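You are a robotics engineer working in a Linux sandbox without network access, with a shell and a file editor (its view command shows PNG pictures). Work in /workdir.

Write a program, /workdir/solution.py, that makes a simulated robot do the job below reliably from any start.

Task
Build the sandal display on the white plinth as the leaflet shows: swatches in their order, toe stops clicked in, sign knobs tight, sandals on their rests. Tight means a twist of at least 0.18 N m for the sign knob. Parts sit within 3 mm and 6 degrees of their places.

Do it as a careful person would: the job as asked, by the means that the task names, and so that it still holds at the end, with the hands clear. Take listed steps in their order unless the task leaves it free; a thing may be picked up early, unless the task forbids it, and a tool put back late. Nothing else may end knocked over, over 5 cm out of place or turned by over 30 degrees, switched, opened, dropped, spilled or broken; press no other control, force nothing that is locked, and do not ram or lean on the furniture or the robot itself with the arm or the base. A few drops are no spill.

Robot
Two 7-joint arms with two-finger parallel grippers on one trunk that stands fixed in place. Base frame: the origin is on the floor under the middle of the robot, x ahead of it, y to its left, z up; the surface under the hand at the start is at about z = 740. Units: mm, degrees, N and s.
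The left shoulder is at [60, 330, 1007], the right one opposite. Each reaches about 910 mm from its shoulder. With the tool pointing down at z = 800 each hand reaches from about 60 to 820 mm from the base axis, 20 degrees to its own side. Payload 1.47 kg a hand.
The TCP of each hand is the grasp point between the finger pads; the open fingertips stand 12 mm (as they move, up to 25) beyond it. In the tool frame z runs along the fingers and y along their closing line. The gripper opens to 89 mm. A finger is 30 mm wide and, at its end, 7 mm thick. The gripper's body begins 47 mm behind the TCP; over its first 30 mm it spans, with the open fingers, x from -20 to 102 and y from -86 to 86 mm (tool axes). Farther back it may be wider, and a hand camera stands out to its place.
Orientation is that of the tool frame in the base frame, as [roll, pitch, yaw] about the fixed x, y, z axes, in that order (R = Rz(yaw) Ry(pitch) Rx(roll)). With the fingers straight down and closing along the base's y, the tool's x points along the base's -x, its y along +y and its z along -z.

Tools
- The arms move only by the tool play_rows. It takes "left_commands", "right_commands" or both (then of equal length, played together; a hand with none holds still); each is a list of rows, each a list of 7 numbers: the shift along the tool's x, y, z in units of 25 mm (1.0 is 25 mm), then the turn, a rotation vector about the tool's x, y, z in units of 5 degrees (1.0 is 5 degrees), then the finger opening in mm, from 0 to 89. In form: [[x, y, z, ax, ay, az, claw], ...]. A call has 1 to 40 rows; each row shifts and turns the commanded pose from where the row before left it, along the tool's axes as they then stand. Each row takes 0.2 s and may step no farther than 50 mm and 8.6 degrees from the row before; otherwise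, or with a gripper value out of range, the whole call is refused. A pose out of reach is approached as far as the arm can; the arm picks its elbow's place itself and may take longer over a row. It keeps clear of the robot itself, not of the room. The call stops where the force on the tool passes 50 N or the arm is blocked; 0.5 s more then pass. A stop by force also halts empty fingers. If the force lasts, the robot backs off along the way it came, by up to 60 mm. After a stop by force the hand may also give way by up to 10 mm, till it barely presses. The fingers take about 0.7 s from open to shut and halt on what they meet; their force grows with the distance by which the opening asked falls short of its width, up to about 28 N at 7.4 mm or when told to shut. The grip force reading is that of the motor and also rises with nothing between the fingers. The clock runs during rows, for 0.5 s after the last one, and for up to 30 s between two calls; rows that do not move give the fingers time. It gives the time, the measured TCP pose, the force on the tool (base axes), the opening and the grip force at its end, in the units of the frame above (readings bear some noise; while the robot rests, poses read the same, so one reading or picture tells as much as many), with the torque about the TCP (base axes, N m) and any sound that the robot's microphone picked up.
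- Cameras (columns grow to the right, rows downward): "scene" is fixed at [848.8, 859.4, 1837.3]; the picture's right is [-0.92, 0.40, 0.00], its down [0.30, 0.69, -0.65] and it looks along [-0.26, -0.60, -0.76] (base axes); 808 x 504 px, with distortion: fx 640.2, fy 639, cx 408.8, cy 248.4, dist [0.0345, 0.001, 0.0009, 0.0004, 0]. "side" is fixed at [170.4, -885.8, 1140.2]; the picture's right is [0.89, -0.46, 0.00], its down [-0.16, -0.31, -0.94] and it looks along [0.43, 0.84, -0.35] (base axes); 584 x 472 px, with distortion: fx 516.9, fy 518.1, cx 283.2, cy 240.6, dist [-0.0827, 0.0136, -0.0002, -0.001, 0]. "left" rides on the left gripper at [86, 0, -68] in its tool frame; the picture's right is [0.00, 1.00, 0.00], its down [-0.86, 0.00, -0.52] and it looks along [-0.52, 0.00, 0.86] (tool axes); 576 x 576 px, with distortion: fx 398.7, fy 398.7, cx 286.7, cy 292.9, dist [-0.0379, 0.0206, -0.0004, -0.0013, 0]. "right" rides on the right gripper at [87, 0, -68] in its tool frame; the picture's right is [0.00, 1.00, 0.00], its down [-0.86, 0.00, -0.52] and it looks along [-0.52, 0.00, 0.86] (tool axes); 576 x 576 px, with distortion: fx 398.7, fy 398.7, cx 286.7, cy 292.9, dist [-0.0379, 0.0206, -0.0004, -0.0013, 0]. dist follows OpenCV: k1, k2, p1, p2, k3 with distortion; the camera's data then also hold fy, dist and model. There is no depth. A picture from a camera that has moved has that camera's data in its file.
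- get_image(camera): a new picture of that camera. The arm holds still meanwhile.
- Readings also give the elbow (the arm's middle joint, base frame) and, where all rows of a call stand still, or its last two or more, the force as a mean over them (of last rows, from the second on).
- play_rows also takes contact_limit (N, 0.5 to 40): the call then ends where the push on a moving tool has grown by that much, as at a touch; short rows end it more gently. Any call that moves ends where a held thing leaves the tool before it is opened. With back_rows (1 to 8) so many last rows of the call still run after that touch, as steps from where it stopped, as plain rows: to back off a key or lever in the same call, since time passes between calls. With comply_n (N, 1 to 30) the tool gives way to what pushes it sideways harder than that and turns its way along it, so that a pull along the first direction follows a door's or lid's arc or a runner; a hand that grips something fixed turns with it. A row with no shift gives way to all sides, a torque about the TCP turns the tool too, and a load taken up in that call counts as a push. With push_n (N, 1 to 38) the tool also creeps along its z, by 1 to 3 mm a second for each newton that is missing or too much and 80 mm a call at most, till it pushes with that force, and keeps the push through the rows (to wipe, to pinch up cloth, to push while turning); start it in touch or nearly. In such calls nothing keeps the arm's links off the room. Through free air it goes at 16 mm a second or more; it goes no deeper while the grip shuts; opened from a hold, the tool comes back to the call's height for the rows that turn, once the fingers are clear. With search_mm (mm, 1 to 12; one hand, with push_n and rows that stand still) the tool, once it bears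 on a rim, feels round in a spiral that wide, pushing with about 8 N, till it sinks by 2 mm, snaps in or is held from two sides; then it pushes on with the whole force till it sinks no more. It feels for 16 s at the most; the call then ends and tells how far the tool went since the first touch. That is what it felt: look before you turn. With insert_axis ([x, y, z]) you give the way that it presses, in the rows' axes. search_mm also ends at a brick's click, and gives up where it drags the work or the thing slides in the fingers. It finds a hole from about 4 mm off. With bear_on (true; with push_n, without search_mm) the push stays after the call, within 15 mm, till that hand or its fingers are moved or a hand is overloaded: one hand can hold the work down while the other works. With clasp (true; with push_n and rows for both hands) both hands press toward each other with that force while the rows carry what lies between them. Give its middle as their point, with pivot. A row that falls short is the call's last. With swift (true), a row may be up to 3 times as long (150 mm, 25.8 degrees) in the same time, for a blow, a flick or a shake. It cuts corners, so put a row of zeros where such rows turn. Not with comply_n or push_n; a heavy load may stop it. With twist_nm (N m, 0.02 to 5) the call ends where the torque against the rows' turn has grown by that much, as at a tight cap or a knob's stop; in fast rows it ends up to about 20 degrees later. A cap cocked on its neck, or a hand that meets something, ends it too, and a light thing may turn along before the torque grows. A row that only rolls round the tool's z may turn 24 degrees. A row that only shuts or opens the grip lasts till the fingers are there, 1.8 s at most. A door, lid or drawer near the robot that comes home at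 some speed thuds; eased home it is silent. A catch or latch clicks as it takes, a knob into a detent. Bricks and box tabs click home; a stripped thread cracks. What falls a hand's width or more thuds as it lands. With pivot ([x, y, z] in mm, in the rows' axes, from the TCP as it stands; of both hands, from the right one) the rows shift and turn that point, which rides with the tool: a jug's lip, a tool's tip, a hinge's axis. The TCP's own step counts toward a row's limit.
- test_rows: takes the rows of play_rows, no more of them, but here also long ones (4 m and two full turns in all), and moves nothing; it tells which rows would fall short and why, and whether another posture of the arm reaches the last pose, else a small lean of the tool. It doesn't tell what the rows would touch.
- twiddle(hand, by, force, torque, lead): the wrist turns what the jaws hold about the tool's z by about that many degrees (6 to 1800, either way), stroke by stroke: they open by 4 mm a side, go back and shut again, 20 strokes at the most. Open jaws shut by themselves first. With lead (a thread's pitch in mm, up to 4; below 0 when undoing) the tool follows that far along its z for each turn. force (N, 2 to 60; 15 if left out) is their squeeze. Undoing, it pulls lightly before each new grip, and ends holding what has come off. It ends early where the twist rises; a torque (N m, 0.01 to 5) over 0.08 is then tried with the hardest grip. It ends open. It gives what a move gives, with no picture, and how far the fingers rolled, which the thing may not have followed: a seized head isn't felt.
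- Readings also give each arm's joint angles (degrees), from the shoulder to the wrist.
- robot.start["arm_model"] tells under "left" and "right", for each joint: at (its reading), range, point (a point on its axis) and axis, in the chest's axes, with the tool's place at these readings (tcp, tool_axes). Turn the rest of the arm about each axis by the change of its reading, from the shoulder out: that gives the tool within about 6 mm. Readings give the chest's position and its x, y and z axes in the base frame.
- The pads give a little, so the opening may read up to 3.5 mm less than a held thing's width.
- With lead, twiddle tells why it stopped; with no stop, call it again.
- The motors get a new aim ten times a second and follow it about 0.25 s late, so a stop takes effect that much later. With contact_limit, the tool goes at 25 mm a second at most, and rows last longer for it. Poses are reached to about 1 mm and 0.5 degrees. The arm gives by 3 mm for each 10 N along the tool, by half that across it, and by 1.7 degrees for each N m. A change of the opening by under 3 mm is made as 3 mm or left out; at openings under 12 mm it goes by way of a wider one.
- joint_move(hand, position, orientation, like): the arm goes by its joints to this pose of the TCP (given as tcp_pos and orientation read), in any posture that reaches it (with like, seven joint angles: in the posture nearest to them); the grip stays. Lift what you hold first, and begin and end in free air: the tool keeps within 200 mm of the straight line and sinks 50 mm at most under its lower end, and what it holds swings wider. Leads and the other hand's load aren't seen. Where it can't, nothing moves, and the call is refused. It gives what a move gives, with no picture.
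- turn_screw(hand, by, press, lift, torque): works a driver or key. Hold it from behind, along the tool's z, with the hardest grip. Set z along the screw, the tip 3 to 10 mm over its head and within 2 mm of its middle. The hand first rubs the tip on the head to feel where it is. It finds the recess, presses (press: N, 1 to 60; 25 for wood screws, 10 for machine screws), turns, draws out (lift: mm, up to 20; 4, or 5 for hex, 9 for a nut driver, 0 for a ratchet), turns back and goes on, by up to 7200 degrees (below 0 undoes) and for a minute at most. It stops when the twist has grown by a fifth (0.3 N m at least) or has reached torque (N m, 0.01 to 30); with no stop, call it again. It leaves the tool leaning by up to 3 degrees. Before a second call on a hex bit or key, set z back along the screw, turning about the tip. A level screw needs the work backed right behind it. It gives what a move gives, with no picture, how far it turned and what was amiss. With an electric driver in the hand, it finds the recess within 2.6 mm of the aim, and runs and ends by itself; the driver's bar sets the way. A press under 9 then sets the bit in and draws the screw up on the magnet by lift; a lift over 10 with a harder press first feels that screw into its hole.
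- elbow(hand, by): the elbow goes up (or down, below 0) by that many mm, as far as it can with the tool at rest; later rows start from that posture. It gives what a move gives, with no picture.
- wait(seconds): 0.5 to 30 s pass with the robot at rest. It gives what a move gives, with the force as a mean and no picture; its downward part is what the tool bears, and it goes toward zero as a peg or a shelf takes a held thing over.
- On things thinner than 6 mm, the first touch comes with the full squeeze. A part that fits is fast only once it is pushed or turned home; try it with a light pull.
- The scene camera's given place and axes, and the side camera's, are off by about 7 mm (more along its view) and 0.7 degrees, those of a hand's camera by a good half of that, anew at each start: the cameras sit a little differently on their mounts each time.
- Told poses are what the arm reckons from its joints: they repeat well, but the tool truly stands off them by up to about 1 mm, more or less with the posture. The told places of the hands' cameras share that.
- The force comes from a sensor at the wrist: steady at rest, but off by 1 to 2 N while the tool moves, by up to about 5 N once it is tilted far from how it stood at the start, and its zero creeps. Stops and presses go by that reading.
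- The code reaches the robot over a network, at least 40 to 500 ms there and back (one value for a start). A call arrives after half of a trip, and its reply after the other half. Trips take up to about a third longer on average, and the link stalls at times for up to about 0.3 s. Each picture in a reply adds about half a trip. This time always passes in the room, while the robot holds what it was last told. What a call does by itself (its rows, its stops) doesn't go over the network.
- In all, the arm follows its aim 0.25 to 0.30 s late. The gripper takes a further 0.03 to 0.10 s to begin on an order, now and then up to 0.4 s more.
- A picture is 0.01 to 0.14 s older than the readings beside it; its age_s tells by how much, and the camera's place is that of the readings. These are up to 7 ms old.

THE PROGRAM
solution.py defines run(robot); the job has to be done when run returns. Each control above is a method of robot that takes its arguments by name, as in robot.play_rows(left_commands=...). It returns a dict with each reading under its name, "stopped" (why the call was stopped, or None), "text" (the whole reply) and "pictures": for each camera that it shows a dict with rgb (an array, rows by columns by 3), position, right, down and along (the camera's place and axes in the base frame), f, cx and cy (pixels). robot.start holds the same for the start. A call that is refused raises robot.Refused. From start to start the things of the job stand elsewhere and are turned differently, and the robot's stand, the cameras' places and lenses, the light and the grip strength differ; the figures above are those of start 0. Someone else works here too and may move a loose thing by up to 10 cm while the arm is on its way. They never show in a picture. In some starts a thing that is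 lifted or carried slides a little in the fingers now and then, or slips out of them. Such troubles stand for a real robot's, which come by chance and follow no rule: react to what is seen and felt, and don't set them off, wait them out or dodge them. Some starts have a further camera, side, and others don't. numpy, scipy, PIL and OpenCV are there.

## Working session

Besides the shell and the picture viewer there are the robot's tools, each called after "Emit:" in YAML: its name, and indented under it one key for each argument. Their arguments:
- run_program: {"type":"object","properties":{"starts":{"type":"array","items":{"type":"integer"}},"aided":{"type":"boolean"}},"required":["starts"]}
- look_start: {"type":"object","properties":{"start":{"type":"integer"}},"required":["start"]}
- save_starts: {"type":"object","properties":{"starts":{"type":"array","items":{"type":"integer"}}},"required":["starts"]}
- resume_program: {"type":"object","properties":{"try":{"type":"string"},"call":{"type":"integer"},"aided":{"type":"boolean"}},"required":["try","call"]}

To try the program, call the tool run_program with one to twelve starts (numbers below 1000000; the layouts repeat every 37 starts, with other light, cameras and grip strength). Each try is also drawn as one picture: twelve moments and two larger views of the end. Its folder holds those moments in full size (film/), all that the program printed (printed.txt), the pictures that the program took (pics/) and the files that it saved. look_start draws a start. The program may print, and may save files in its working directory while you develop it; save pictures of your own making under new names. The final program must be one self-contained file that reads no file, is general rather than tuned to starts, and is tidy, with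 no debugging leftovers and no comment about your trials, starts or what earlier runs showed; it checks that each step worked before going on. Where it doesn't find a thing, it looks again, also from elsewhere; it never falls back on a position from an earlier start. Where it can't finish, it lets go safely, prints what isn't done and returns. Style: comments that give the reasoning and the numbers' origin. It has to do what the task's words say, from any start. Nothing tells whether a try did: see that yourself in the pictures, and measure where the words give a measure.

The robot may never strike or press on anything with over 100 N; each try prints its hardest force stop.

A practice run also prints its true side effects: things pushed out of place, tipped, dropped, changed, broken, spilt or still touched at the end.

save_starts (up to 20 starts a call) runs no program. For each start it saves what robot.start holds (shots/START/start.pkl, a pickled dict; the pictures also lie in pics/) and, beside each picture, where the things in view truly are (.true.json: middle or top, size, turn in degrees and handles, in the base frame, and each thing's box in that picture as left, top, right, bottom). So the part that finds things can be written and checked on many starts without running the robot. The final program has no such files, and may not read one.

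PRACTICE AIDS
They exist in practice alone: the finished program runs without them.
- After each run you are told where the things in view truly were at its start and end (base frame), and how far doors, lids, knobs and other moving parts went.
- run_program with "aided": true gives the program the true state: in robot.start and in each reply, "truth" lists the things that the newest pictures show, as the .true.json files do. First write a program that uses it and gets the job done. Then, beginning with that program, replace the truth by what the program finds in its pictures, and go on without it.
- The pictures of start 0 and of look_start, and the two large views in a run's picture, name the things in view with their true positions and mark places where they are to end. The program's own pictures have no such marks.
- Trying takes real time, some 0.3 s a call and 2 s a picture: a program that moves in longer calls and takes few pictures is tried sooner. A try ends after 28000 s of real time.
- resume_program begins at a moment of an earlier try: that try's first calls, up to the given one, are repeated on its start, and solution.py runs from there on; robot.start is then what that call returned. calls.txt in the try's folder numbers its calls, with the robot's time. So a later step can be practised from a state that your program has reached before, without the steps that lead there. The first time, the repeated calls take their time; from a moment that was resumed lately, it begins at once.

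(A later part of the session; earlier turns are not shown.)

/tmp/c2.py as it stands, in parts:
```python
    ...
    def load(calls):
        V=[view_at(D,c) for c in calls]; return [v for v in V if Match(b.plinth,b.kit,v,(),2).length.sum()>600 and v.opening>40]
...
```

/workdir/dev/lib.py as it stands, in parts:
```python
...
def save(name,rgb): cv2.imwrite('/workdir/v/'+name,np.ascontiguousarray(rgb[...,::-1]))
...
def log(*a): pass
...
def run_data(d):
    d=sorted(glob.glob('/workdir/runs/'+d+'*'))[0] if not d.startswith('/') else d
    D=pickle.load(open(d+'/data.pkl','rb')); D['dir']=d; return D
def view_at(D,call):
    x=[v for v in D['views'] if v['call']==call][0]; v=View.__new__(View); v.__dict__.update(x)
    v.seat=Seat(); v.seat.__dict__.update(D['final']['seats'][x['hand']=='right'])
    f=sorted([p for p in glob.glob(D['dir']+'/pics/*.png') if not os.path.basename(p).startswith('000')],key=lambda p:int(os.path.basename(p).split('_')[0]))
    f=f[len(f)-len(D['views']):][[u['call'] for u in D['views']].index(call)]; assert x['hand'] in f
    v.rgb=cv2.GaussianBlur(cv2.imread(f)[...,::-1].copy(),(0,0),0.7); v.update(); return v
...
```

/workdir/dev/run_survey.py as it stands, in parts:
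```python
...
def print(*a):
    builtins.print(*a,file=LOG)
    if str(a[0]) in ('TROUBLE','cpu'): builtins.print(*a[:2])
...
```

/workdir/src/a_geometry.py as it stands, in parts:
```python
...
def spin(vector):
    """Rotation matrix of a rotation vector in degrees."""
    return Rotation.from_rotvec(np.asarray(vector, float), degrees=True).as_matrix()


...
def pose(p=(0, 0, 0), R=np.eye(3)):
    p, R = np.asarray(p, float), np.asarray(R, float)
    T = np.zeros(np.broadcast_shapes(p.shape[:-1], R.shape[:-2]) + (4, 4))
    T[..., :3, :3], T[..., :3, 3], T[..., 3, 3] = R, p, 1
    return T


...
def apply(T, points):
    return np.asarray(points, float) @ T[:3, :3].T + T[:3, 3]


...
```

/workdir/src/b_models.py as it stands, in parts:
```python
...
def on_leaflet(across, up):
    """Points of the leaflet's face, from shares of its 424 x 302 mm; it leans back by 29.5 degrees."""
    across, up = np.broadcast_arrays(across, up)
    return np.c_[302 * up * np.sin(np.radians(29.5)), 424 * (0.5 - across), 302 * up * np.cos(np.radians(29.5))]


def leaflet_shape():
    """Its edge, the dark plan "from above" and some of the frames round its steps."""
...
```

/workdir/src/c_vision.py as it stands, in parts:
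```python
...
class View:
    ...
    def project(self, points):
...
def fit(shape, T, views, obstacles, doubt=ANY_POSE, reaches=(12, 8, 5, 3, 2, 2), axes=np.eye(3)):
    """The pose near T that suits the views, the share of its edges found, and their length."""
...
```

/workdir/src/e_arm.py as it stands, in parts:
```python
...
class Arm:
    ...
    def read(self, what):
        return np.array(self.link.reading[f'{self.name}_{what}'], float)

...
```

```bash
cd /workdir; for r in runs/041_* runs/039_* runs/038_*; do echo "== $r"; grep -E "miss (left|right) sandal" $r/log.txt | awk '$0 !~ / [0-9]{2,3}\.[0-9] -/' | cut -c1-170; done 2>/dev/null | head -90; grep -n "sandal" src/b_models.py; grep -n "def sandal_shape" -B22 -A32 src/b_models.py; grep -n "def rest_shape" -B14 -A22 src/b_models.py
```

```text
== runs/041_start326
1285 1970 miss left sandal 1.6 0.1 0.6 {err [ 1.  -0.6  0.2] tilt 15/16 yaw -0/180}
1321 2022 miss right sandal 1.7 -0.0 0.8 {err [0.6 0.  0. ] tilt 15/15 yaw -0/-180}
== runs/041_start332
== runs/041_start336
== runs/041_start340
1028 1621 miss left sandal 2.0 -0.0 0.8 {err [0.1 0.3 0.1] tilt 15/15 yaw -0/179}
1052 1656 miss right sandal 1.4 0.0 0.7 {err [0.8 0.1 0.2] tilt 15/15 yaw 0/-179}
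== runs/041_start341
 822 1357 miss left sandal 2.2 0.1 0.6 {err [-0.1  0.1 -0.8] tilt 15/15 yaw -0/179}
 847 1395 miss right sandal 4.1 -0.3 1.4 {err [0.8 0.7 0.8] tilt 15/15 yaw 1/-179}
 864 1416 miss right sandal 1.3 -0.1 0.6 {err [0.3 1.  0.1] tilt 15/15 yaw 0/-180}
== runs/041_start342
 970 1484 miss left sandal 1.8 -0.1 0.9 {err [ 1.  -0.9  0.1] tilt 15/15 yaw -0/179}
 997 1521 miss right sandal 0.6 0.0 0.9 {err [ 0.5 -0.4  0.4] tilt 15/15 yaw -0/180}
== runs/041_start343
1135 1854 miss left sandal 0.8 0.0 0.8 {err [ 1.2 -1.8  0.3] tilt 15/16 yaw -0/180}
1164 1898 miss right sandal 1.1 -0.1 0.6 {err [ 0.8 -0.8  0.1] tilt 15/15 yaw -0/-180}
== runs/041_start344
1101 1864 miss left sandal 0.9 0.1 0.7 {err [ 1.2  0.1 -0.1] tilt 15/16 yaw 0/-180}
1128 1907 miss right sandal 1.3 -0.1 0.7 {err [-0.2 -0.1 -0.4] tilt 15/15 yaw -0/-180}
== runs/039_start322
== runs/038_start315
1022 1622 miss left sandal 0.8 0.0 0.7 {err [ 0.2 -0.2 -0.1] tilt 15/15 yaw 0/-180}
1050 1661 miss right sandal 0.7 -0.1 0.8 {err [ 0.6  0.6 -0.2] tilt 15/15 yaw -0/-180}
== runs/038_start317
1180 2108 miss left sandal 1.4 0.0 0.7 {err [-0.1  0.3  0.4] tilt 15/15 yaw 0/180}
1207 2153 miss right sandal 1.8 -0.0 0.8 {err [-0.2  0.1  0.2] tilt 15/15 yaw -0/-180}
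== runs/038_start318
 819 1315 miss left sandal 1.0 -0.1 0.9 {err [ 1.7 -0.1  0.1] tilt 15/15 yaw 1/-180}
 846 1352 miss right sandal 0.9 0.0 0.8 {err [ 1.5 -0.6  0.1] tilt 15/15 yaw 0/-180}
== runs/038_start319
1112 1745 miss left sandal 1.6 0.1 1.0 {err [ 1.2 -0.1  0.2] tilt 15/15 yaw 1/-179}
1137 1782 miss right sandal 1.4 0.0 0.6 {err [1.2 0.1 0.2] tilt 15/15 yaw 0/-180}
== runs/038_start320
 861 1366 miss left sandal 1.3 -0.0 1.0 {err [ 0.9 -0.6  0.1] tilt 15/15 yaw -1/179}
 889 1403 miss right sandal 0.5 0.0 0.7 {err [-0.   0.2  0.1] tilt 15/15 yaw 0/-179}
== runs/038_start321
1040 1619 miss left sandal 0.9 0.1 0.3 {err [-0.1 -0.3  0.3] tilt 15/15 yaw 0/180}
1077 1672 miss right sandal 0.3 0.0 0.3 {err [ 0.7 -0.1  0.4] tilt 15/15 yaw 0/-179}
== runs/038_start322
== runs/038_start323
 936 1467 miss left sandal 0.7 0.0 1.1 {err [1.  0.2 0.3] tilt 15/15 yaw -1/179}
 962 1502 miss right sandal 1.4 -0.0 0.8 {err [0.  0.6 0.1] tilt 15/15 yaw 0/-179}
== runs/038_start324
 998 1967 miss left sandal 1.4 -0.0 1.1 {err [1.  0.2 0.4] tilt 15/16 yaw -1/179}
1027 2018 miss right sandal 1.6 -0.0 0.6 {err [0.1 0.8 0.2] tilt 15/15 yaw 0/-179}
218:# The left sandal's insole, counter-clockwise from the toe's tip, and its height along x.
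229:def sandal_waist(side):
234:def sandal_shape(side):
235:    """The sandal of the left rest (side 1) or its mirror image for the right one (side -1)."""
250:    return Shape(pieces, np.vstack(boxes + [box((-23, 23), (-26, 26), (0, 15), sandal_waist(side))]), spacing=4)
212-    """A knurled drum on a hub. It mirrors the board and has black on black edges, so no colour is asked for."""
213-    pieces = [turned_solid([(14, 6), (14, 17), (13.4, 17.8)], None), turned_solid([(7.9, 0), (7.9, 6)], None),
214-              Mark(ring(3.3, 17.8, count=12)), Mark(ring(3.3, 0, count=12)[::-1])]
215-    return Shape(pieces, np.vstack([drum(13.6, (6, 18)), drum(8, (0, 6))]), spacing=2)
216-
217-
218-# The left sandal's insole, counter-clockwise from the toe's tip, and its height along x.
219-INSOLE = np.array([(-113, -9), (-110, -17.5), (-102.5, -25.5), (-91.5, -31), (-77, -34.5), (-61, -36.5), (-44, -35.5),
220-                   (-31, -32.5), (-16, -27), (-1, -22), (17, -20.5), (34, -22), (54, -25), (90, -24.5), (101, -19),
221-                   (108.5, -11.5), (112, -0.5), (108.5, 12), (99.5, 18.5), (87, 23), (49, 27), (14, 30.5), (-1, 32),
222-                   (-21, 35), (-41, 36.5), (-61, 35), (-77, 31), (-92, 23.5), (-103, 14.5), (-111, 2)])
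223-INSOLE_HEIGHT = ((-112, -60, 20, 112), (11, 8, 13.4, 16))
224-# The edges of its two straps: x at the inner foot, x at the outer foot, y of both feet, height.
225-STRAPS = np.array([[(-74.4, -69.5, -37.1, 35.4, 34.2), (-42.9, -37.5, -37, 35.8, 40.4)],
226-                   [(-25.8, -23.6, -23.5, 33.3, 46.7), (10.5, 13, -23.7, 33.2, 51)]])
227-
228-
229-def sandal_waist(side):
230-    """Behind the straps the sole's edges run parallel, 51 mm apart and 5 degrees askew."""
231-    return pose((33, 1.8 * side, 0), spin(Z * -4.6 * side))
232-
233-
234:def sandal_shape(side):
235-    """The sandal of the left rest (side 1) or its mirror image for the right one (side -1)."""
236-    def mirrored(outline):
237-        return (outline * (1, side, 1))[::side]
238-
239-    def arch(x_in, x_out, y_in, y_out, height):
240-        a = np.radians(np.linspace(0, 180, 15))
241-        across = (1 + np.sign(np.cos(a)) * np.abs(np.cos(a)) ** 0.83) / 2
242-        return mirrored(np.c_[x_in + (x_out - x_in) * across, y_in + (y_out - y_in) * across,
243-                              14 + (height - 14) * np.abs(np.sin(a)) ** 0.83])
244-
245-    pieces = [Mark(mirrored(np.c_[INSOLE, np.interp(INSOLE[:, 0], *INSOLE_HEIGHT)]), 'tan')]
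246-    pieces += [Band(arch(*front), arch(*back), 'white') for front, back in STRAPS]
247-    boxes = [box(x, np.multiply(y, side), z) for x, y, z in (
248-        ((-115, -92), (-33, 25), (0, 11)), ((-92, -20), (-39, 39), (0, 11)), ((-20, 14), (-29, 36), (0, 14)),
249-        ((56, 115), (-27, 28), (0, 16)), ((-74, -37), (-37, 36), (11, 40)), ((-26, 13), (-24, 33), (11, 51)))]
250-    return Shape(pieces, np.vstack(boxes + [box((-23, 23), (-26, 26), (0, 15), sandal_waist(side))]), spacing=4)
251-
252-
253-# The swatches' colours as the leaflet prints them.
254-PRINTED = dict(blue=(48, 58, 84), red=(120, 54, 46), green=(64, 79, 47), black=(40, 37, 33), yellow=(136, 105, 48))
255-
256-
257-def on_leaflet(across, up):
258-    """Points of the leaflet's face, from shares of its 424 x 302 mm; it leans back by 29.5 degrees."""
259-    across, up = np.broadcast_arrays(across, up)
260-    return np.c_[302 * up * np.sin(np.radians(29.5)), 424 * (0.5 - across), 302 * up * np.cos(np.radians(29.5))]
261-
262-
263-def leaflet_shape():
264-    """Its edge, the dark plan "from above" and some of the frames round its steps."""
265-    pieces = [Mark(on_leaflet((left, right, right, left), (low, low, high, high))) for left, right, low, high in (
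266-        (0.7095, 0.865, 0.0335, 0.2665), (0, 1, 0, 1), (0.023, 0.215, 0.027, 0.9), (0.407, 0.6, 0.321, 0.9),
160-
161-
162-REST_SLOPE, REST_KINK = 10.4, -115.0
163-
164-
165-def rest_top(x):
166-    """Height of a rest's top over the foot of its boss: a slope that ends in a level toe."""
167-    return 26.0 + np.maximum(x, REST_KINK) * np.tan(np.radians(REST_SLOPE))
168-
169-
170-TOE_HOLE = np.array([-127.0, 0.0, rest_top(-127.0)])
171-
172-
173-@functools.cache
174:def rest_shape():
175-    def on_top(outline, by=0.0):
176-        return np.c_[outline[:, :2], rest_top(outline[:, 0]) + by]
177-
178-    corner = ring(22, 0, count=20)
179-    outline = np.vstack([corner[:6] + (78.2, 5, 0), (REST_KINK, 27, 0), corner[5:11] + (-118.4, 5, 0),
180-                         corner[10:16] + (-118.4, -5, 0), (REST_KINK, -27, 0),
181-                         corner[[15, 16, 17, 18, 19, 0]] + (78.2, -5, 0)])
182-    plate = Solid([on_top(outline, -8.2), on_top(outline)], 'brown')
183-    plate.planes = hull_planes(plate.start[plate.start[:, 0] >= REST_KINK])
184-    pieces = [plate, block(15.5, 15.5, (0, 15), 'brown'),
185-              Mark(on_top(oblong(5, 5, 0))), Mark(on_top(ring(3.1, 0, TOE_HOLE, 12)))]
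186-    boxes = [box((-118, 102), (-27, 27), (-8, 0), pose((0, 0, rest_top(0)), spin(Y * -REST_SLOPE))),
187-             box((-140, -112), (-27, 27), (TOE_HOLE[2] - 8, TOE_HOLE[2])), box((-15.5, 15.5), (-15.5, 15.5), (0, 20))]
188-    return Shape(pieces, np.vstack(boxes), spacing=4)
189-
190-
191-STOP_HEIGHT = 24.4
192-
193-
194-@functools.cache
195-def stop_shape():
196-    """The origin is at the shoulder, which comes to lie on the rest; the pin points down.
```

```bash
cd /workdir; cat /tmp/pics.py; ls runs/044_start347/pics | grep png | sort -n | tail -22 | tr '\n' ' '; cat dev/full.py | head -70 | cut -c1-220
```

```text
exec(open('/workdir/dev/lib.py').read())
run,a,b=sys.argv[1],int(sys.argv[2]),int(sys.argv[3]); size=int(sys.argv[4]) if len(sys.argv)>4 else 320
f=sorted(glob.glob('/workdir/runs/%s/pics/*.png'%run),key=lambda p:int(os.path.basename(p).split('_')[0]))
f=f[a:b or None]
ims=[label(cv2.resize(((cv2.imread(p)[...,::-1]/255.)**0.7*255).astype(np.uint8),(size,size),interpolation=cv2.INTER_AREA),os.path.basename(p)) for p in f]
save('s.png',sheet(ims,max(1,1600//size)))
778_left.png 781_left.png 786_right.png 789_right.png 794_right.png 801_right.png 809_right.png 813_right.png 819_right.png 855_right.png 859_right.png 1053_left.png 1056_left.png 1061_left.png 1068_left.png 1076_left.png 1082_right.png 1086_right.png 1090_right.png 1102_right.png 1107_right.png 1111_right.png 

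# ---- development harness ----
import pickle, io, time, base64, traceback, zlib
np.set_printoptions(suppress=True, precision=1, linewidth=250, legacy='1.25')
DEV = dict(calls=0, t=0, views=[], shows=[], truth={}, states={}, builder=None, moves=[])
LOGF = open('log.txt', 'w')
def log(*a):
    print('%4d %4.0f' % (DEV['calls'], DEV['t']), *[round(float(x), 2) if isinstance(x, (float, np.floating)) else x for x in a], file=LOGF, flush=True)
class Counting:
    def __init__(self, robot): self.r, self.start, self.Refused = robot, robot.start, robot.Refused
    def __getattr__(self, name):
        def call(**k):
            DEV['calls'] += 1
            reply = getattr(self.r, name)(**k)
            DEV['t'] = reply.get('t', DEV['t'])
            if name == 'test_rows' and 'fall short' in reply['text']: log('    test_rows:', reply['text'][:150].replace('\n', ' ').replace('hand would fall short',''))
            return reply
        return call
def trace(name, arguments, reply):
    extra = [x for x in reply['text'].split('\n') if x and not x.startswith(('t:', 'left_', 'right_', 'chest', 'stops so far', 'stopped', 'hardest')) and 'joints allow' not in x]
    stopped = reply.get('stopped')
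    if stopped and 'changed by as much' in stopped: stopped = None
    if name != 'get_image' and (stopped or extra): log('    >', name, (stopped or '')[:200], [x[:160] for x in extra])
    if name in ('play_rows', 'elbow', 'joint_move'): DEV['moves'].append((DEV['calls'], name, arguments, {k: v for k, v in reply.items() if k.endswith(('angles', 'elbow', 'tcp_pos', 'orientation', 'stopped'))}))
    if reply.get('truth') is not None and name == 'get_image': DEV['truth'] = reply['truth']
def keep(view, arm, bench):
    DEV['views'].append(dict(call=DEV['calls'], hand=arm.name, told=view.told, told_tool=view.told_tool, opening=view.opening, focal=view.focal, centre=view.centre, dist=view.dist, others=view.others, truth=DEV['truth'])
def show(part, T, view, bench, text):
    m = Match(part.shape, T, view, (), 2); size = 260
    uv = view.project(apply(T, part.shape.vertices)); uv = np.clip(uv, -50, 626); c = (uv.min(0) + uv.max(0)) / 2; r = min(np.ptp(uv, axis=0).max() / 2 + 35, 320); s = size / (2 * r)
    M = np.array([[s, 0, size / 2 - s * c[0]], [0, s, size / 2 - s * c[1]]])
    im = cv2.warpAffine(((view.rgb / 255.) ** 0.7 * 255).astype(np.uint8), M, (size, size), flags=cv2.INTER_CUBIC)
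    for p, st, o in zip(m.pixels, m.strength, m.offset):
        q = M[:, :2] @ p + M[:, 2]; good = st * np.exp(-.5 * (o / 1.2) ** 2) > 0.35
        cv2.circle(im, (int(q[0] * 8), int(q[1] * 8)), 7, (0, 255, 0) if good else (255, 0, 255), -1, cv2.LINE_AA, 3)
    for k, t in enumerate(('%d %s' % (DEV['calls'], part.name), text)): cv2.putText(im, t, (3, 13 + 14 * k), 0, 0.45, (255, 255, 0), 1)
    DEV['shows'].append((DEV['calls'], part.name, text, cv2.imencode('.jpg', im[..., ::-1])[1].tobytes()))
def truth_error(part, T=None):
    T = part.pose if T is None else T
    if T is None or not DEV['truth']: return ''
    key = part.name.split()[-1]; c = corners(part.shape.boxes).reshape(-1, 3); p = apply(T, (c.min(0) + c.max(0)) / 2)
    near = [t for t in DEV['truth'] if key in t['name']]
    if not near: return ''
    t = min(near, key=lambda t: np.linalg.norm(p - t['centre']))
    return '{err %s tilt %.0f/%.0f yaw %.0f/%.0f}' % (p - t['centre'], angle(T[:3, 2], Z), t['tilt'], yaw_of(T), t['yaw'])
def state_of(b):
    return dict(kit=b.kit, leaflet=b.leaflet, unseen=b.unseen, order=b.order, seats=[dict(a.seat.__dict__) for a in b.arms], openings=[a.opening for a in b.arms],
                parts={p.name: {k: v for k, v in p.__dict__.items() if k in ('pose', 'sure', 'lost_at', 'play', 'seats')} for p in b.parts}, call=DEV['calls'])
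RESUME = None
LAST = None
def run(robot):
    t0 = time.process_time(); first = 0; state = None
    if RESUME:
        first, state, start = pickle.loads(zlib.decompress(base64.b64decode(RESUME))); DEV['calls'] = state['call']
        for k, v in start.items(): robot.start.setdefault(k, v)
    DEV['start'] = {k: v for k, v in robot.start.items() if k not in ('pictures', 'truth', 'text')}
    b = DEV['builder'] = Builder(Counting(robot)); steps = b.steps(); result = 'DONE'
    if state:
        b.kit, b.leaflet, b.unseen, b.order = state['kit'], state['leaflet'], state['unseen'], state['order']
        for a, s, o in zip(b.arms, state['seats'], state['openings']): a.seat.__dict__.update(s); a.opening = o
        for p in b.parts: p.__dict__.update(state['parts'][p.name])
    try:
        for k, (words, work) in list(enumerate(steps))[first:LAST]:
            DEV['states'][k] = pickle.loads(pickle.dumps(state_of(b))); log('=====', k, words)
            work()
        DEV['states'][k + 1] = state_of(b)
        if LAST is None: b.clear_hands()
    except Exception as e:
        result = 'FAILED at %d %s: %r' % (k, words, e); log(traceback.format_exc())
```

```bash
cd /workdir; python /tmp/pics.py 044_start347 -11 0 400; for s in 347 346 351; do echo == $s; tail -62 runs/044_start$s/calls.txt | awk '{printf "%s:%s:%s ", $1,$2,substr($4,1,5)}'; echo; done; for r in runs/041_start341 runs/041_start340; do sed -n '/===== 20/,/===== 21/p' $r/log.txt | cut -c1-220; done
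```

```text
== 347
986:1811.0:play_ 987:1812.4:elbow 988:1812.7:get_i 989:1813.2:test_ 990:1816.1:play_ 991:1816.4:get_i 992:1818.2:test_ 993:1818.6:test_ 994:1821.9:play_ 995:1823.8:play_ 996:1824.2:get_i 997:1827.1:play_ 998:1828.4:play_ 999:1830.3:play_ 1000:1831.6:play_ 1001:1832.0:test_ 1002:1835.6:play_ 1003:1835.9:get_i 1004:1837.7:play_ 1005:1838.9:play_ 1006:1840.2:play_ 1007:1841.5:play_ 1008:1843.7:play_ 1009:1845.2:play_ 1010:1847.0:play_ 1011:1847.3:get_i 1012:1847.9:test_ 1013:1852.5:play_ 1014:1852.9:test_ 1015:1857.0:play_ 1016:1859.3:elbow 1017:1859.6:get_i 1018:1860.1:test_ 1019:1863.0:play_ 1020:1863.3:get_i 1021:1865.1:test_ 1022:1865.6:test_ 1023:1869.7:play_ 1024:1870.1:get_i 1025:1871.5:play_ 1026:1872.8:play_ 1027:1874.0:play_ 1028:1876.8:play_ 1029:1878.9:play_ 1030:1880.1:play_ 1031:1880.4:test_ 1032:1885.3:play_ 1033:1888.8:play_ 1034:1890.3:elbow 1035:1891.7:play_ 1036:1892.1:get_i 1037:1893.8:play_ 1038:1896.0:play_ 1039:1897.5:play_ 1040:1899.1:play_ 1041:1899.4:get_i 1042:1900.1:test_ 1043:1904.7:play_ 1044:1906.5:play_ 1045:1906.9:get_i 1046:1907.5:test_ 1047:1911.6:play_ 
== 346
1206:1923.1:test_ 1207:1923.2:test_ 1208:1926.4:play_ 1209:1928.0:play_ 1210:1928.1:get_i 1211:1930.8:play_ 1212:1931.9:play_ 1213:1933.2:play_ 1214:1934.2:play_ 1215:1934.3:test_ 1216:1938.0:play_ 1217:1938.0:get_i 1218:1939.3:play_ 1219:1940.3:play_ 1220:1941.3:play_ 1221:1942.3:play_ 1222:1944.2:play_ 1223:1945.4:play_ 1224:1946.8:play_ 1225:1946.9:get_i 1226:1947.2:test_ 1227:1951.8:play_ 1228:1953.0:elbow 1229:1954.6:play_ 1230:1954.7:get_i 1231:1954.9:test_ 1232:1955.0:test_ 1233:1957.6:play_ 1234:1959.8:play_ 1235:1960.8:play_ 1236:1961.8:play_ 1237:1965.4:play_ 1238:1966.8:play_ 1239:1967.0:test_ 1240:1969.5:play_ 1241:1969.6:get_i 1242:1969.8:test_ 1243:1970.2:test_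 1244:1972.8:play_ 1245:1975.0:play_ 1246:1976.0:play_ 1247:1977.0:play_ 1248:1978.0:play_ 1249:1981.6:play_ 1250:1983.0:play_ 1251:1983.1:test_ 1252:1985.7:play_ 1253:1985.8:get_i 1254:1986.0:test_ 1255:1986.1:test_ 1256:1988.7:play_ 1257:1990.9:play_ 1258:1992.0:play_ 1259:1992.9:play_ 1260:1993.9:play_ 1261:1997.5:play_ 1262:1998.9:play_ 1263:1999.0:test_ 1264:2001.6:play_ 1265:2001.7:get_i 1266:2001.8:test_ 1267:2005.6:play_ 
== 351
979:1840.4:play_ 980:1840.7:get_i 981:1842.5:play_ 982:1843.9:play_ 983:1846.1:play_ 984:1847.5:play_ 985:1849.2:play_ 986:1849.6:get_i 987:1850.2:test_ 988:1855.3:play_ 989:1857.1:play_ 990:1857.5:get_i 991:1858.1:test_ 992:1858.5:test_ 993:1861.3:play_ 994:1863.8:play_ 995:1865.2:play_ 996:1866.4:play_ 997:1867.7:play_ 998:1871.5:play_ 999:1873.2:play_ 1000:1873.6:test_ 1001:1876.5:play_ 1002:1876.8:get_i 1003:1877.4:test_ 1004:1877.8:test_ 1005:1880.9:play_ 1006:1883.5:play_ 1007:1884.7:play_ 1008:1886.0:play_ 1009:1887.2:play_ 1010:1891.1:play_ 1011:1892.8:play_ 1012:1893.2:test_ 1013:1896.1:play_ 1014:1896.5:get_i 1015:1897.0:test_ 1016:1897.4:test_ 1017:1900.3:play_ 1018:1902.8:play_ 1019:1904.1:play_ 1020:1905.3:play_ 1021:1906.6:play_ 1022:1910.5:play_ 1023:1912.2:play_ 1024:1912.6:test_ 1025:1915.4:play_ 1026:1915.8:get_i 1027:1916.4:test_ 1028:1916.8:test_ 1029:1919.8:play_ 1030:1922.4:play_ 1031:1923.7:play_ 1032:1924.9:play_ 1033:1926.2:play_ 1034:1930.1:play_ 1035:1931.7:play_ 1036:1932.1:test_ 1037:1935.2:play_ 1038:1935.5:get_i 1039:1936.1:test_ 1040:1940.0:play_ 
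 822 1357 ===== 20 right sandal
 830 1370 examine right sandal [('right sandal', 0.72, 0), ('right sandal', 0.7, 1)]
 830 1370 located right sandal (array([ -29.7, -220.4,   12.3]), 0.5, -0.4, '{err [-0.2  0.1 -1. ] tilt 0/0 yaw -0/-180}')
 830 1370 miss right sandal 214.8 -128.9 15.2 {err [-0.2  0.1 -1. ] tilt 0/0 yaw -0/-180}
 831 1370 plan right sandal right 2.6 grip 51 [33.  -1.8 29.6] 0 open 67.0 headings 4 -5 way True
 835 1377 confirm right sandal 0.58 1501.6 [-0.5  0.3  0.5] [ 0.2  0.5 -0. ]
 837 1382 gripped right sandal 49.6 51 {err [-0.5  0.3 -0.5] tilt 1/0 yaw -0/-180}
 838 1383   load 1.8
 841 1387 in hand right sandal 0.19 0.2 701 sunk 1.2 0.5 {err [6.9 2.5 0. ] tilt 15/26 yaw -0/-180} {err [ 6.9  2.7 -1.2] tilt 15/26 yaw -0/-180}
 841 1387 confirm right shoe rest 0.0 0.0 [0. 0. 0.] [0. 0. 0.]
 844 1392   touch -3.3 of 0.0 [-0.2  0.2 -3.3] [ 0.4 -1.5  0.4]
 844 1392   seated -3.3 [-0.2  0.2 -3.3] [ 0.4 -1.5  0.4]
 847 1395 confirm right sandal 0.58 1482.36 [-3.8  2.3 -0.4] [0.3 0.3 1.3]
 847 1395 miss right sandal 4.1 -0.3 1.4 {err [0.8 0.7 0.8] tilt 15/15 yaw 1/-179}
 848 1395 plan right sandal right 1.2 grip 51 [33.  -1.8 29.6] 0 open 67.0 headings -3 -5 way True
 851 1398 confirm right sandal 0.62 1487.65 [-0.3  0.3 -0.4] [ 0.1  0.  -0.1]
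 855 1405 gripped right sandal 49.6 51 {err [0.6 1.  0.4] tilt 15/15 yaw 1/-179}
 856 1406   load 1.2
 859 1409 in hand right sandal 0.09 0.29 893 sunk 8.6 -5.2 {err [ 0.1 -0.4  0.2] tilt 15/15 yaw -0/-180} {err [-0.3 -0.3 -8.5] tilt 10/15 yaw 0/-180}
 859 1409 confirm right shoe rest 0.0 0.0 [0. 0. 0.] [0. 0. 0.]
 861 1413   touch 0.2 of 0.0 [0.1 0.4 0.2] [ 0.8 -1.1  0.9]
 861 1413   seated 0.2 [0.1 0.4 0.2] [ 0.8 -1.1  0.9]
 864 1416 confirm right sandal 0.64 1512.92 [-0.3  1.5 -0.1] [0.3 0.4 0.3]
 864 1416 miss right sandal 1.3 -0.1 0.6 {err [0.3 1.  0.1] tilt 15/15 yaw 0/-180}
 864 1416 ===== 21 seeing that no jolt has tipped the ticket
1028 1621 ===== 20 right sandal
1036 1634 examine right sandal [('right sandal', 0.75, 1), ('right sandal', 0.73, 1)]
1036 1634 located right sandal (array([ -29.5, -220.4,   13.2]), 1.1, -0.2, '{err [-0.3 -0.4 -0.1] tilt 1/0 yaw -0/-180}')
1036 1634 miss right sandal 213.8 -128.1 15.9 {err [-0.3 -0.4 -0.1] tilt 1/0 yaw -0/-180}
1037 1634 plan right sandal right 2.0 grip 51 [33.  -1.8 29.6] 0 open 67.0 headings 6 -3 way True
1040 1639 confirm right sandal 0.61 1478.78 [-0.3 -0.   0.2] [-0.2  0.  -0.1]
1042 1644 gripped right sandal 50.5 51 {err [-0.6 -0.3  0.1] tilt 1/0 yaw -0/-180}
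1043 1645   load 1.5
1046 1648 in hand right sandal 0.07 0.39 864 sunk 5.6 -4.6 {err [ 0.7 -0.5 -0.2] tilt 15/16 yaw 0/-179} {err [ 0.6 -0.2 -6. ] tilt 11/16 yaw 1/-179}
1046 1648 confirm right shoe rest 0.0 0.0 [0. 0. 0.] [0. 0. 0.]
1049 1653   touch -1.1 of 0.0 [-0.2  0.6 -1.1] [-0.7  0.7  0.6]
1049 1653   seated -1.1 [-0.2  0.6 -1.1] [-0.7  0.7  0.6]
1052 1656 confirm right sandal 0.64 1505.17 [-0.1  1.4 -0.1] [0.  0.6 0.2]
1052 1656 miss right sandal 1.4 0.0 0.7 {err [0.8 0.1 0.2] tilt 15/15 yaw 0/-179}
1052 1656 ===== 21 seeing that no jolt has tipped the ticket
```

View /workdir/v/s.png

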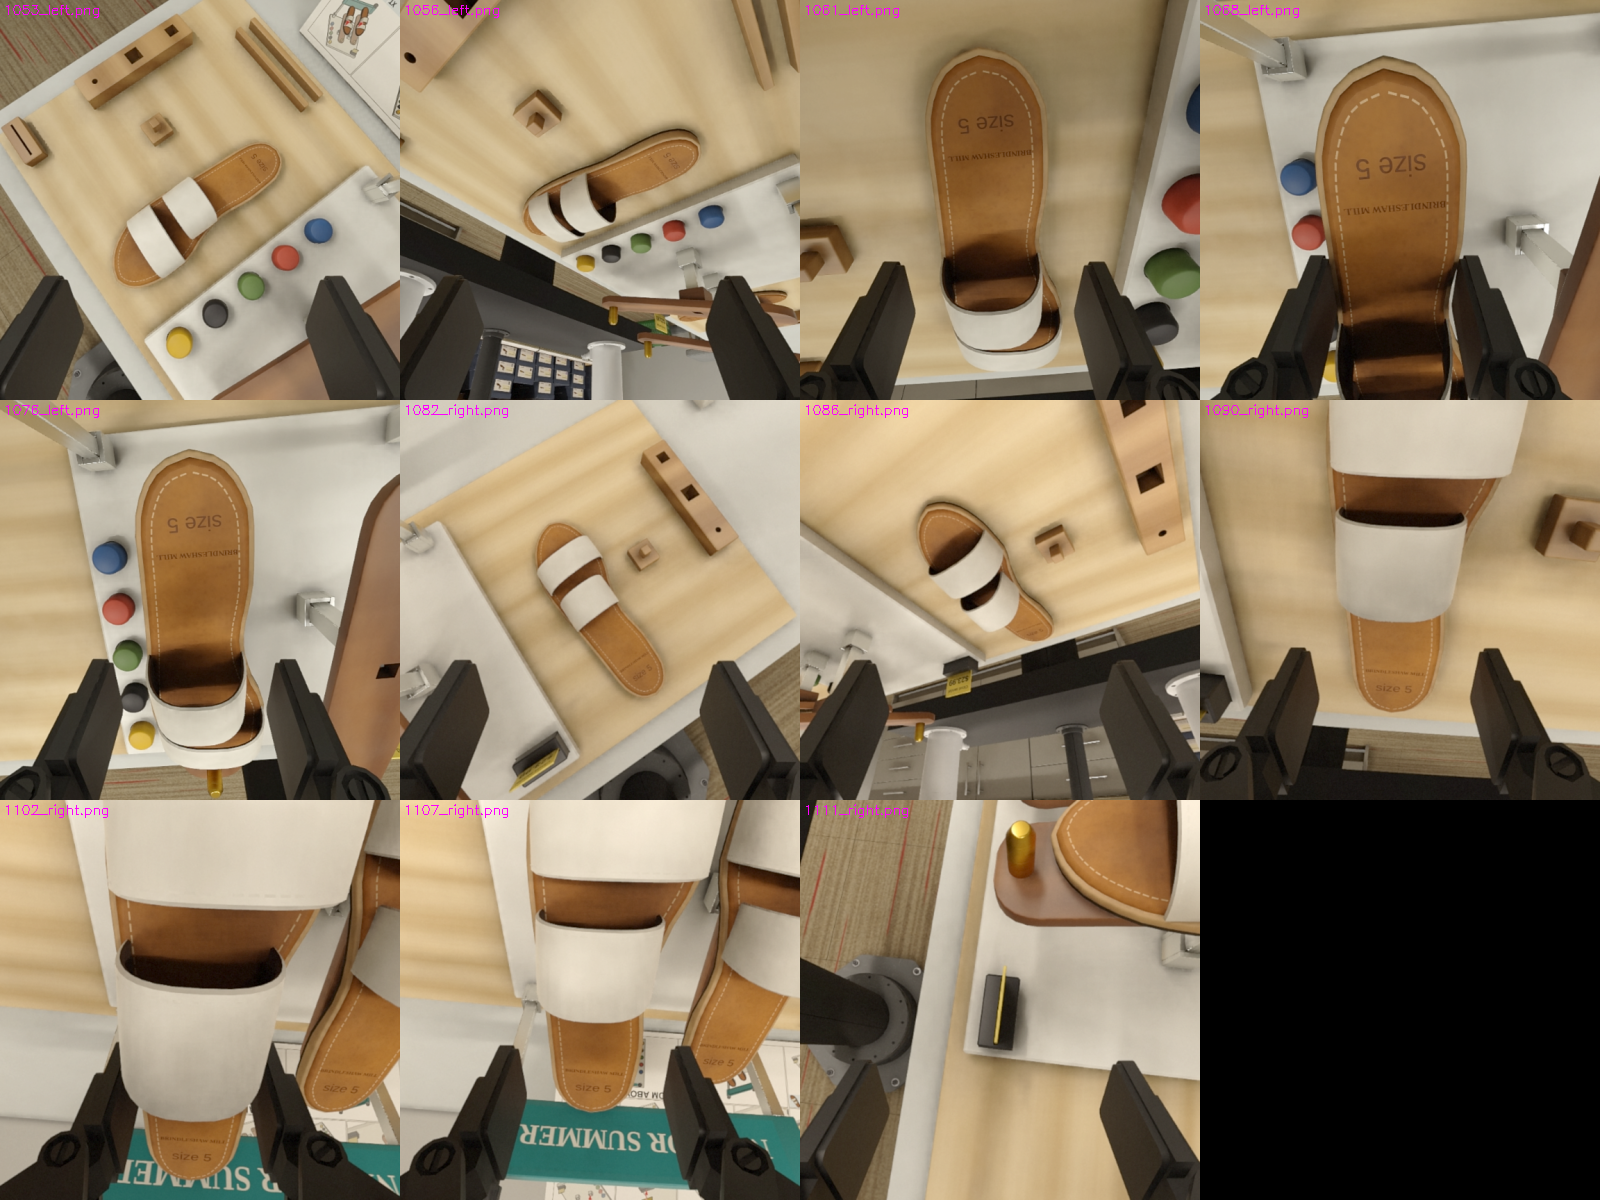

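```bash
cd /workdir; ls start0/pics pics v | head -80; cat start0/pics/000_scene.json | head -c 1500; ls shots | head -50 | tr '\n' ' '; python - <<'EOF'
import json,glob
f=sorted(glob.glob('/workdir/shots/*/pics/*scene*.true.json'))[0]
d=json.load(open(f)); print(f, type(d)); 
L=d if isinstance(d,list) else [x for v in d.values() if isinstance(v,list) for x in v]
print(d.keys() if isinstance(d,dict) else '')
for t in L:
    if 'sandal' in str(t) or 'rest' in str(t): print(t)
EOF
```

```text
pics:

start0/pics:
000_left.json
000_left.png
000_right.json
000_right.png
000_scene.json
000_scene.png
000_side.json
000_side.png

v:
a.png
b.png
left.png
right.png
s.png
s0_left.png
s0_right.png
s0_scene.png
s0_side.png
s1.png
s_blac.png
s_knob.png
t.png
{"position": [848.8, 859.4, 1837.3], "right": [-0.9158, 0.4015, 0.0], "down": [0.3035, 0.6922, -0.6548], "along": [-0.2629, -0.5997, -0.7558], "f": 640.2, "cx": 408.8, "cy": 248.4, "fy": 639.0, "dist": [0.0345, 0.001, 0.0009, 0.0004, 0], "model": "radial", "age_s": 0.081}0 1 10 11 12 13 14 15 16 17 18 19 2 20 21 22 23 24 25 26 27 28 29 3 30 31 32 33 34 35 36 37 38 39 4 5 6 7 8 9 /workdir/shots/0/pics/000_scene.true.json <class 'dict'>
dict_keys(['time_s', 'things'])
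{'name': 'shoe rest', 'centre': [514.0, 320.0, 781.0], 'size': [240.0, 54.0, 47.0], 'yaw': -180.0, 'tilt': 3, 'foot_top_z': [751.0, 810.0], 'box': [393, 338, 510, 389]}
{'name': 'chalk two-strap sandal', 'centre': [515.0, 216.0, 774.0], 'size': [230.0, 78.0, 51.0], 'yaw': -180.0, 'tilt': 0, 'foot_top_z': [749.0, 800.0], 'box': [375, 297, 479, 355]}
{'name': 'shoe rest', 'centre': [514.0, -330.0, 781.0], 'size': [240.0, 54.0, 47.0], 'yaw': -180.0, 'tilt': 3, 'foot_top_z': [751.0, 810.0], 'box': [286, 142, 381, 167]}
{'name': 'chalk two-strap sandal', 'centre': [515.0, -225.0, 774.0], 'size': [230.0, 78.0, 51.0], 'yaw': -180.0, 'tilt': 0, 'foot_top_z': [749.0, 800.0], 'box': [304, 166, 396, 207]}
```

View /workdir/start0/pics/000_scene.png

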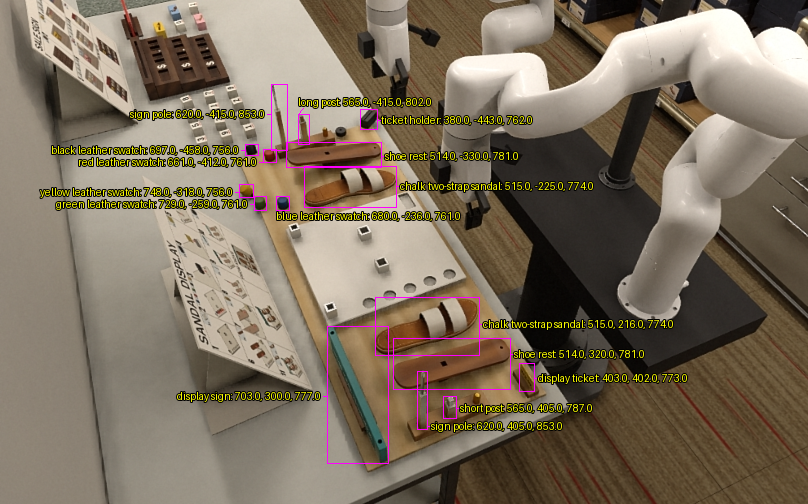

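```bash
cd /workdir; cat > /tmp/leaf.py <<'EOF'
exec(open('/workdir/dev/lib.py').read())
shape=leaflet_shape(); outs=[]
A,U=np.meshgrid(np.linspace(0.58,1.0,1260),np.linspace(0.31,0.0,662))
P=on_leaflet(A.ravel(),U.ravel())
for run in sorted(glob.glob('/workdir/runs/041_*')+glob.glob('/workdir/runs/038_*')):
    try:
        D=run_data(run); L=open(run+'/log.txt').read().split('\n')
        c=int([l for l in L if ' order ' in l][0].split()[0]); l=[l for l in L if ' leaflet ' in l][-1]
        v=view_at(D,c); kit=D['states'][1]['kit']
        f=sorted([p for p in glob.glob(D['dir']+'/pics/*.png') if not os.path.basename(p).startswith('000')],key=lambda p:int(os.path.basename(p).split('_')[0]))
        f=f[len(f)-len(D['views']):][[u['call'] for u in D['views']].index(c)]; raw=cv2.imread(f)[...,::-1].copy()
        xyz=np.array(l.split('[')[1].split(']')[0].split(),float); yaw=float(l.split(']')[1].split()[0])
        T=pose(apply(kit,xyz),spin(Z*yaw)); T,share,_=fit(shape,T,[v],(),(2,2,1,.3,.3,.3),(6,4,3,2,2))
        im=cv2.remap(raw,v.project(apply(T,P)).reshape(*A.shape,2).astype(np.float32),None,cv2.INTER_CUBIC).astype(np.float32)
        outs.append(im/np.percentile(im[200:600,300:900],90,axis=(0,1))); print(run,round(share,2))
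    except Exception as e: print(run,repr(e))
ref=outs[0]; acc=[]
for im in outs:
    W=np.eye(2,3,dtype=np.float32); m=np.zeros(A.shape,np.uint8); m[60:620,340:900]=1
    try:
        cc,W=cv2.findTransformECC(ref[...,1].astype(np.float32),im[...,1].astype(np.float32),W,cv2.MOTION_AFFINE,(3,100,1e-6),m,5)
        if cc>0.9: acc.append(cv2.warpAffine(im,W,A.shape[::-1],flags=cv2.INTER_CUBIC|cv2.WARP_INVERSE_MAP))
    except Exception as e: pass
m=np.mean(acc,0); print(len(acc)); m=m+1.2*(m-cv2.GaussianBlur(m,(0,0),3)); np.save('/tmp/leaf.npy',m)
save('s.png',(np.clip(m*0.9,0,1)**0.8*255).astype(np.uint8))
EOF
python /tmp/leaf.py
```

```text
/workdir/runs/038_start315 0.77
/workdir/runs/038_start317 0.76
/workdir/runs/038_start318 0.78
/workdir/runs/038_start319 0.81
/workdir/runs/038_start320 0.74
/workdir/runs/038_start321 0.81
/workdir/runs/038_start322 0.81
/workdir/runs/038_start323 0.79
/workdir/runs/038_start324 0.78
/workdir/runs/041_start326 0.79
/workdir/runs/041_start332 0.78
/workdir/runs/041_start336 0.76
/workdir/runs/041_start340 0.8
/workdir/runs/041_start341 0.77
/workdir/runs/041_start342 0.79
/workdir/runs/041_start343 0.78
/workdir/runs/041_start344 0.79
16
```

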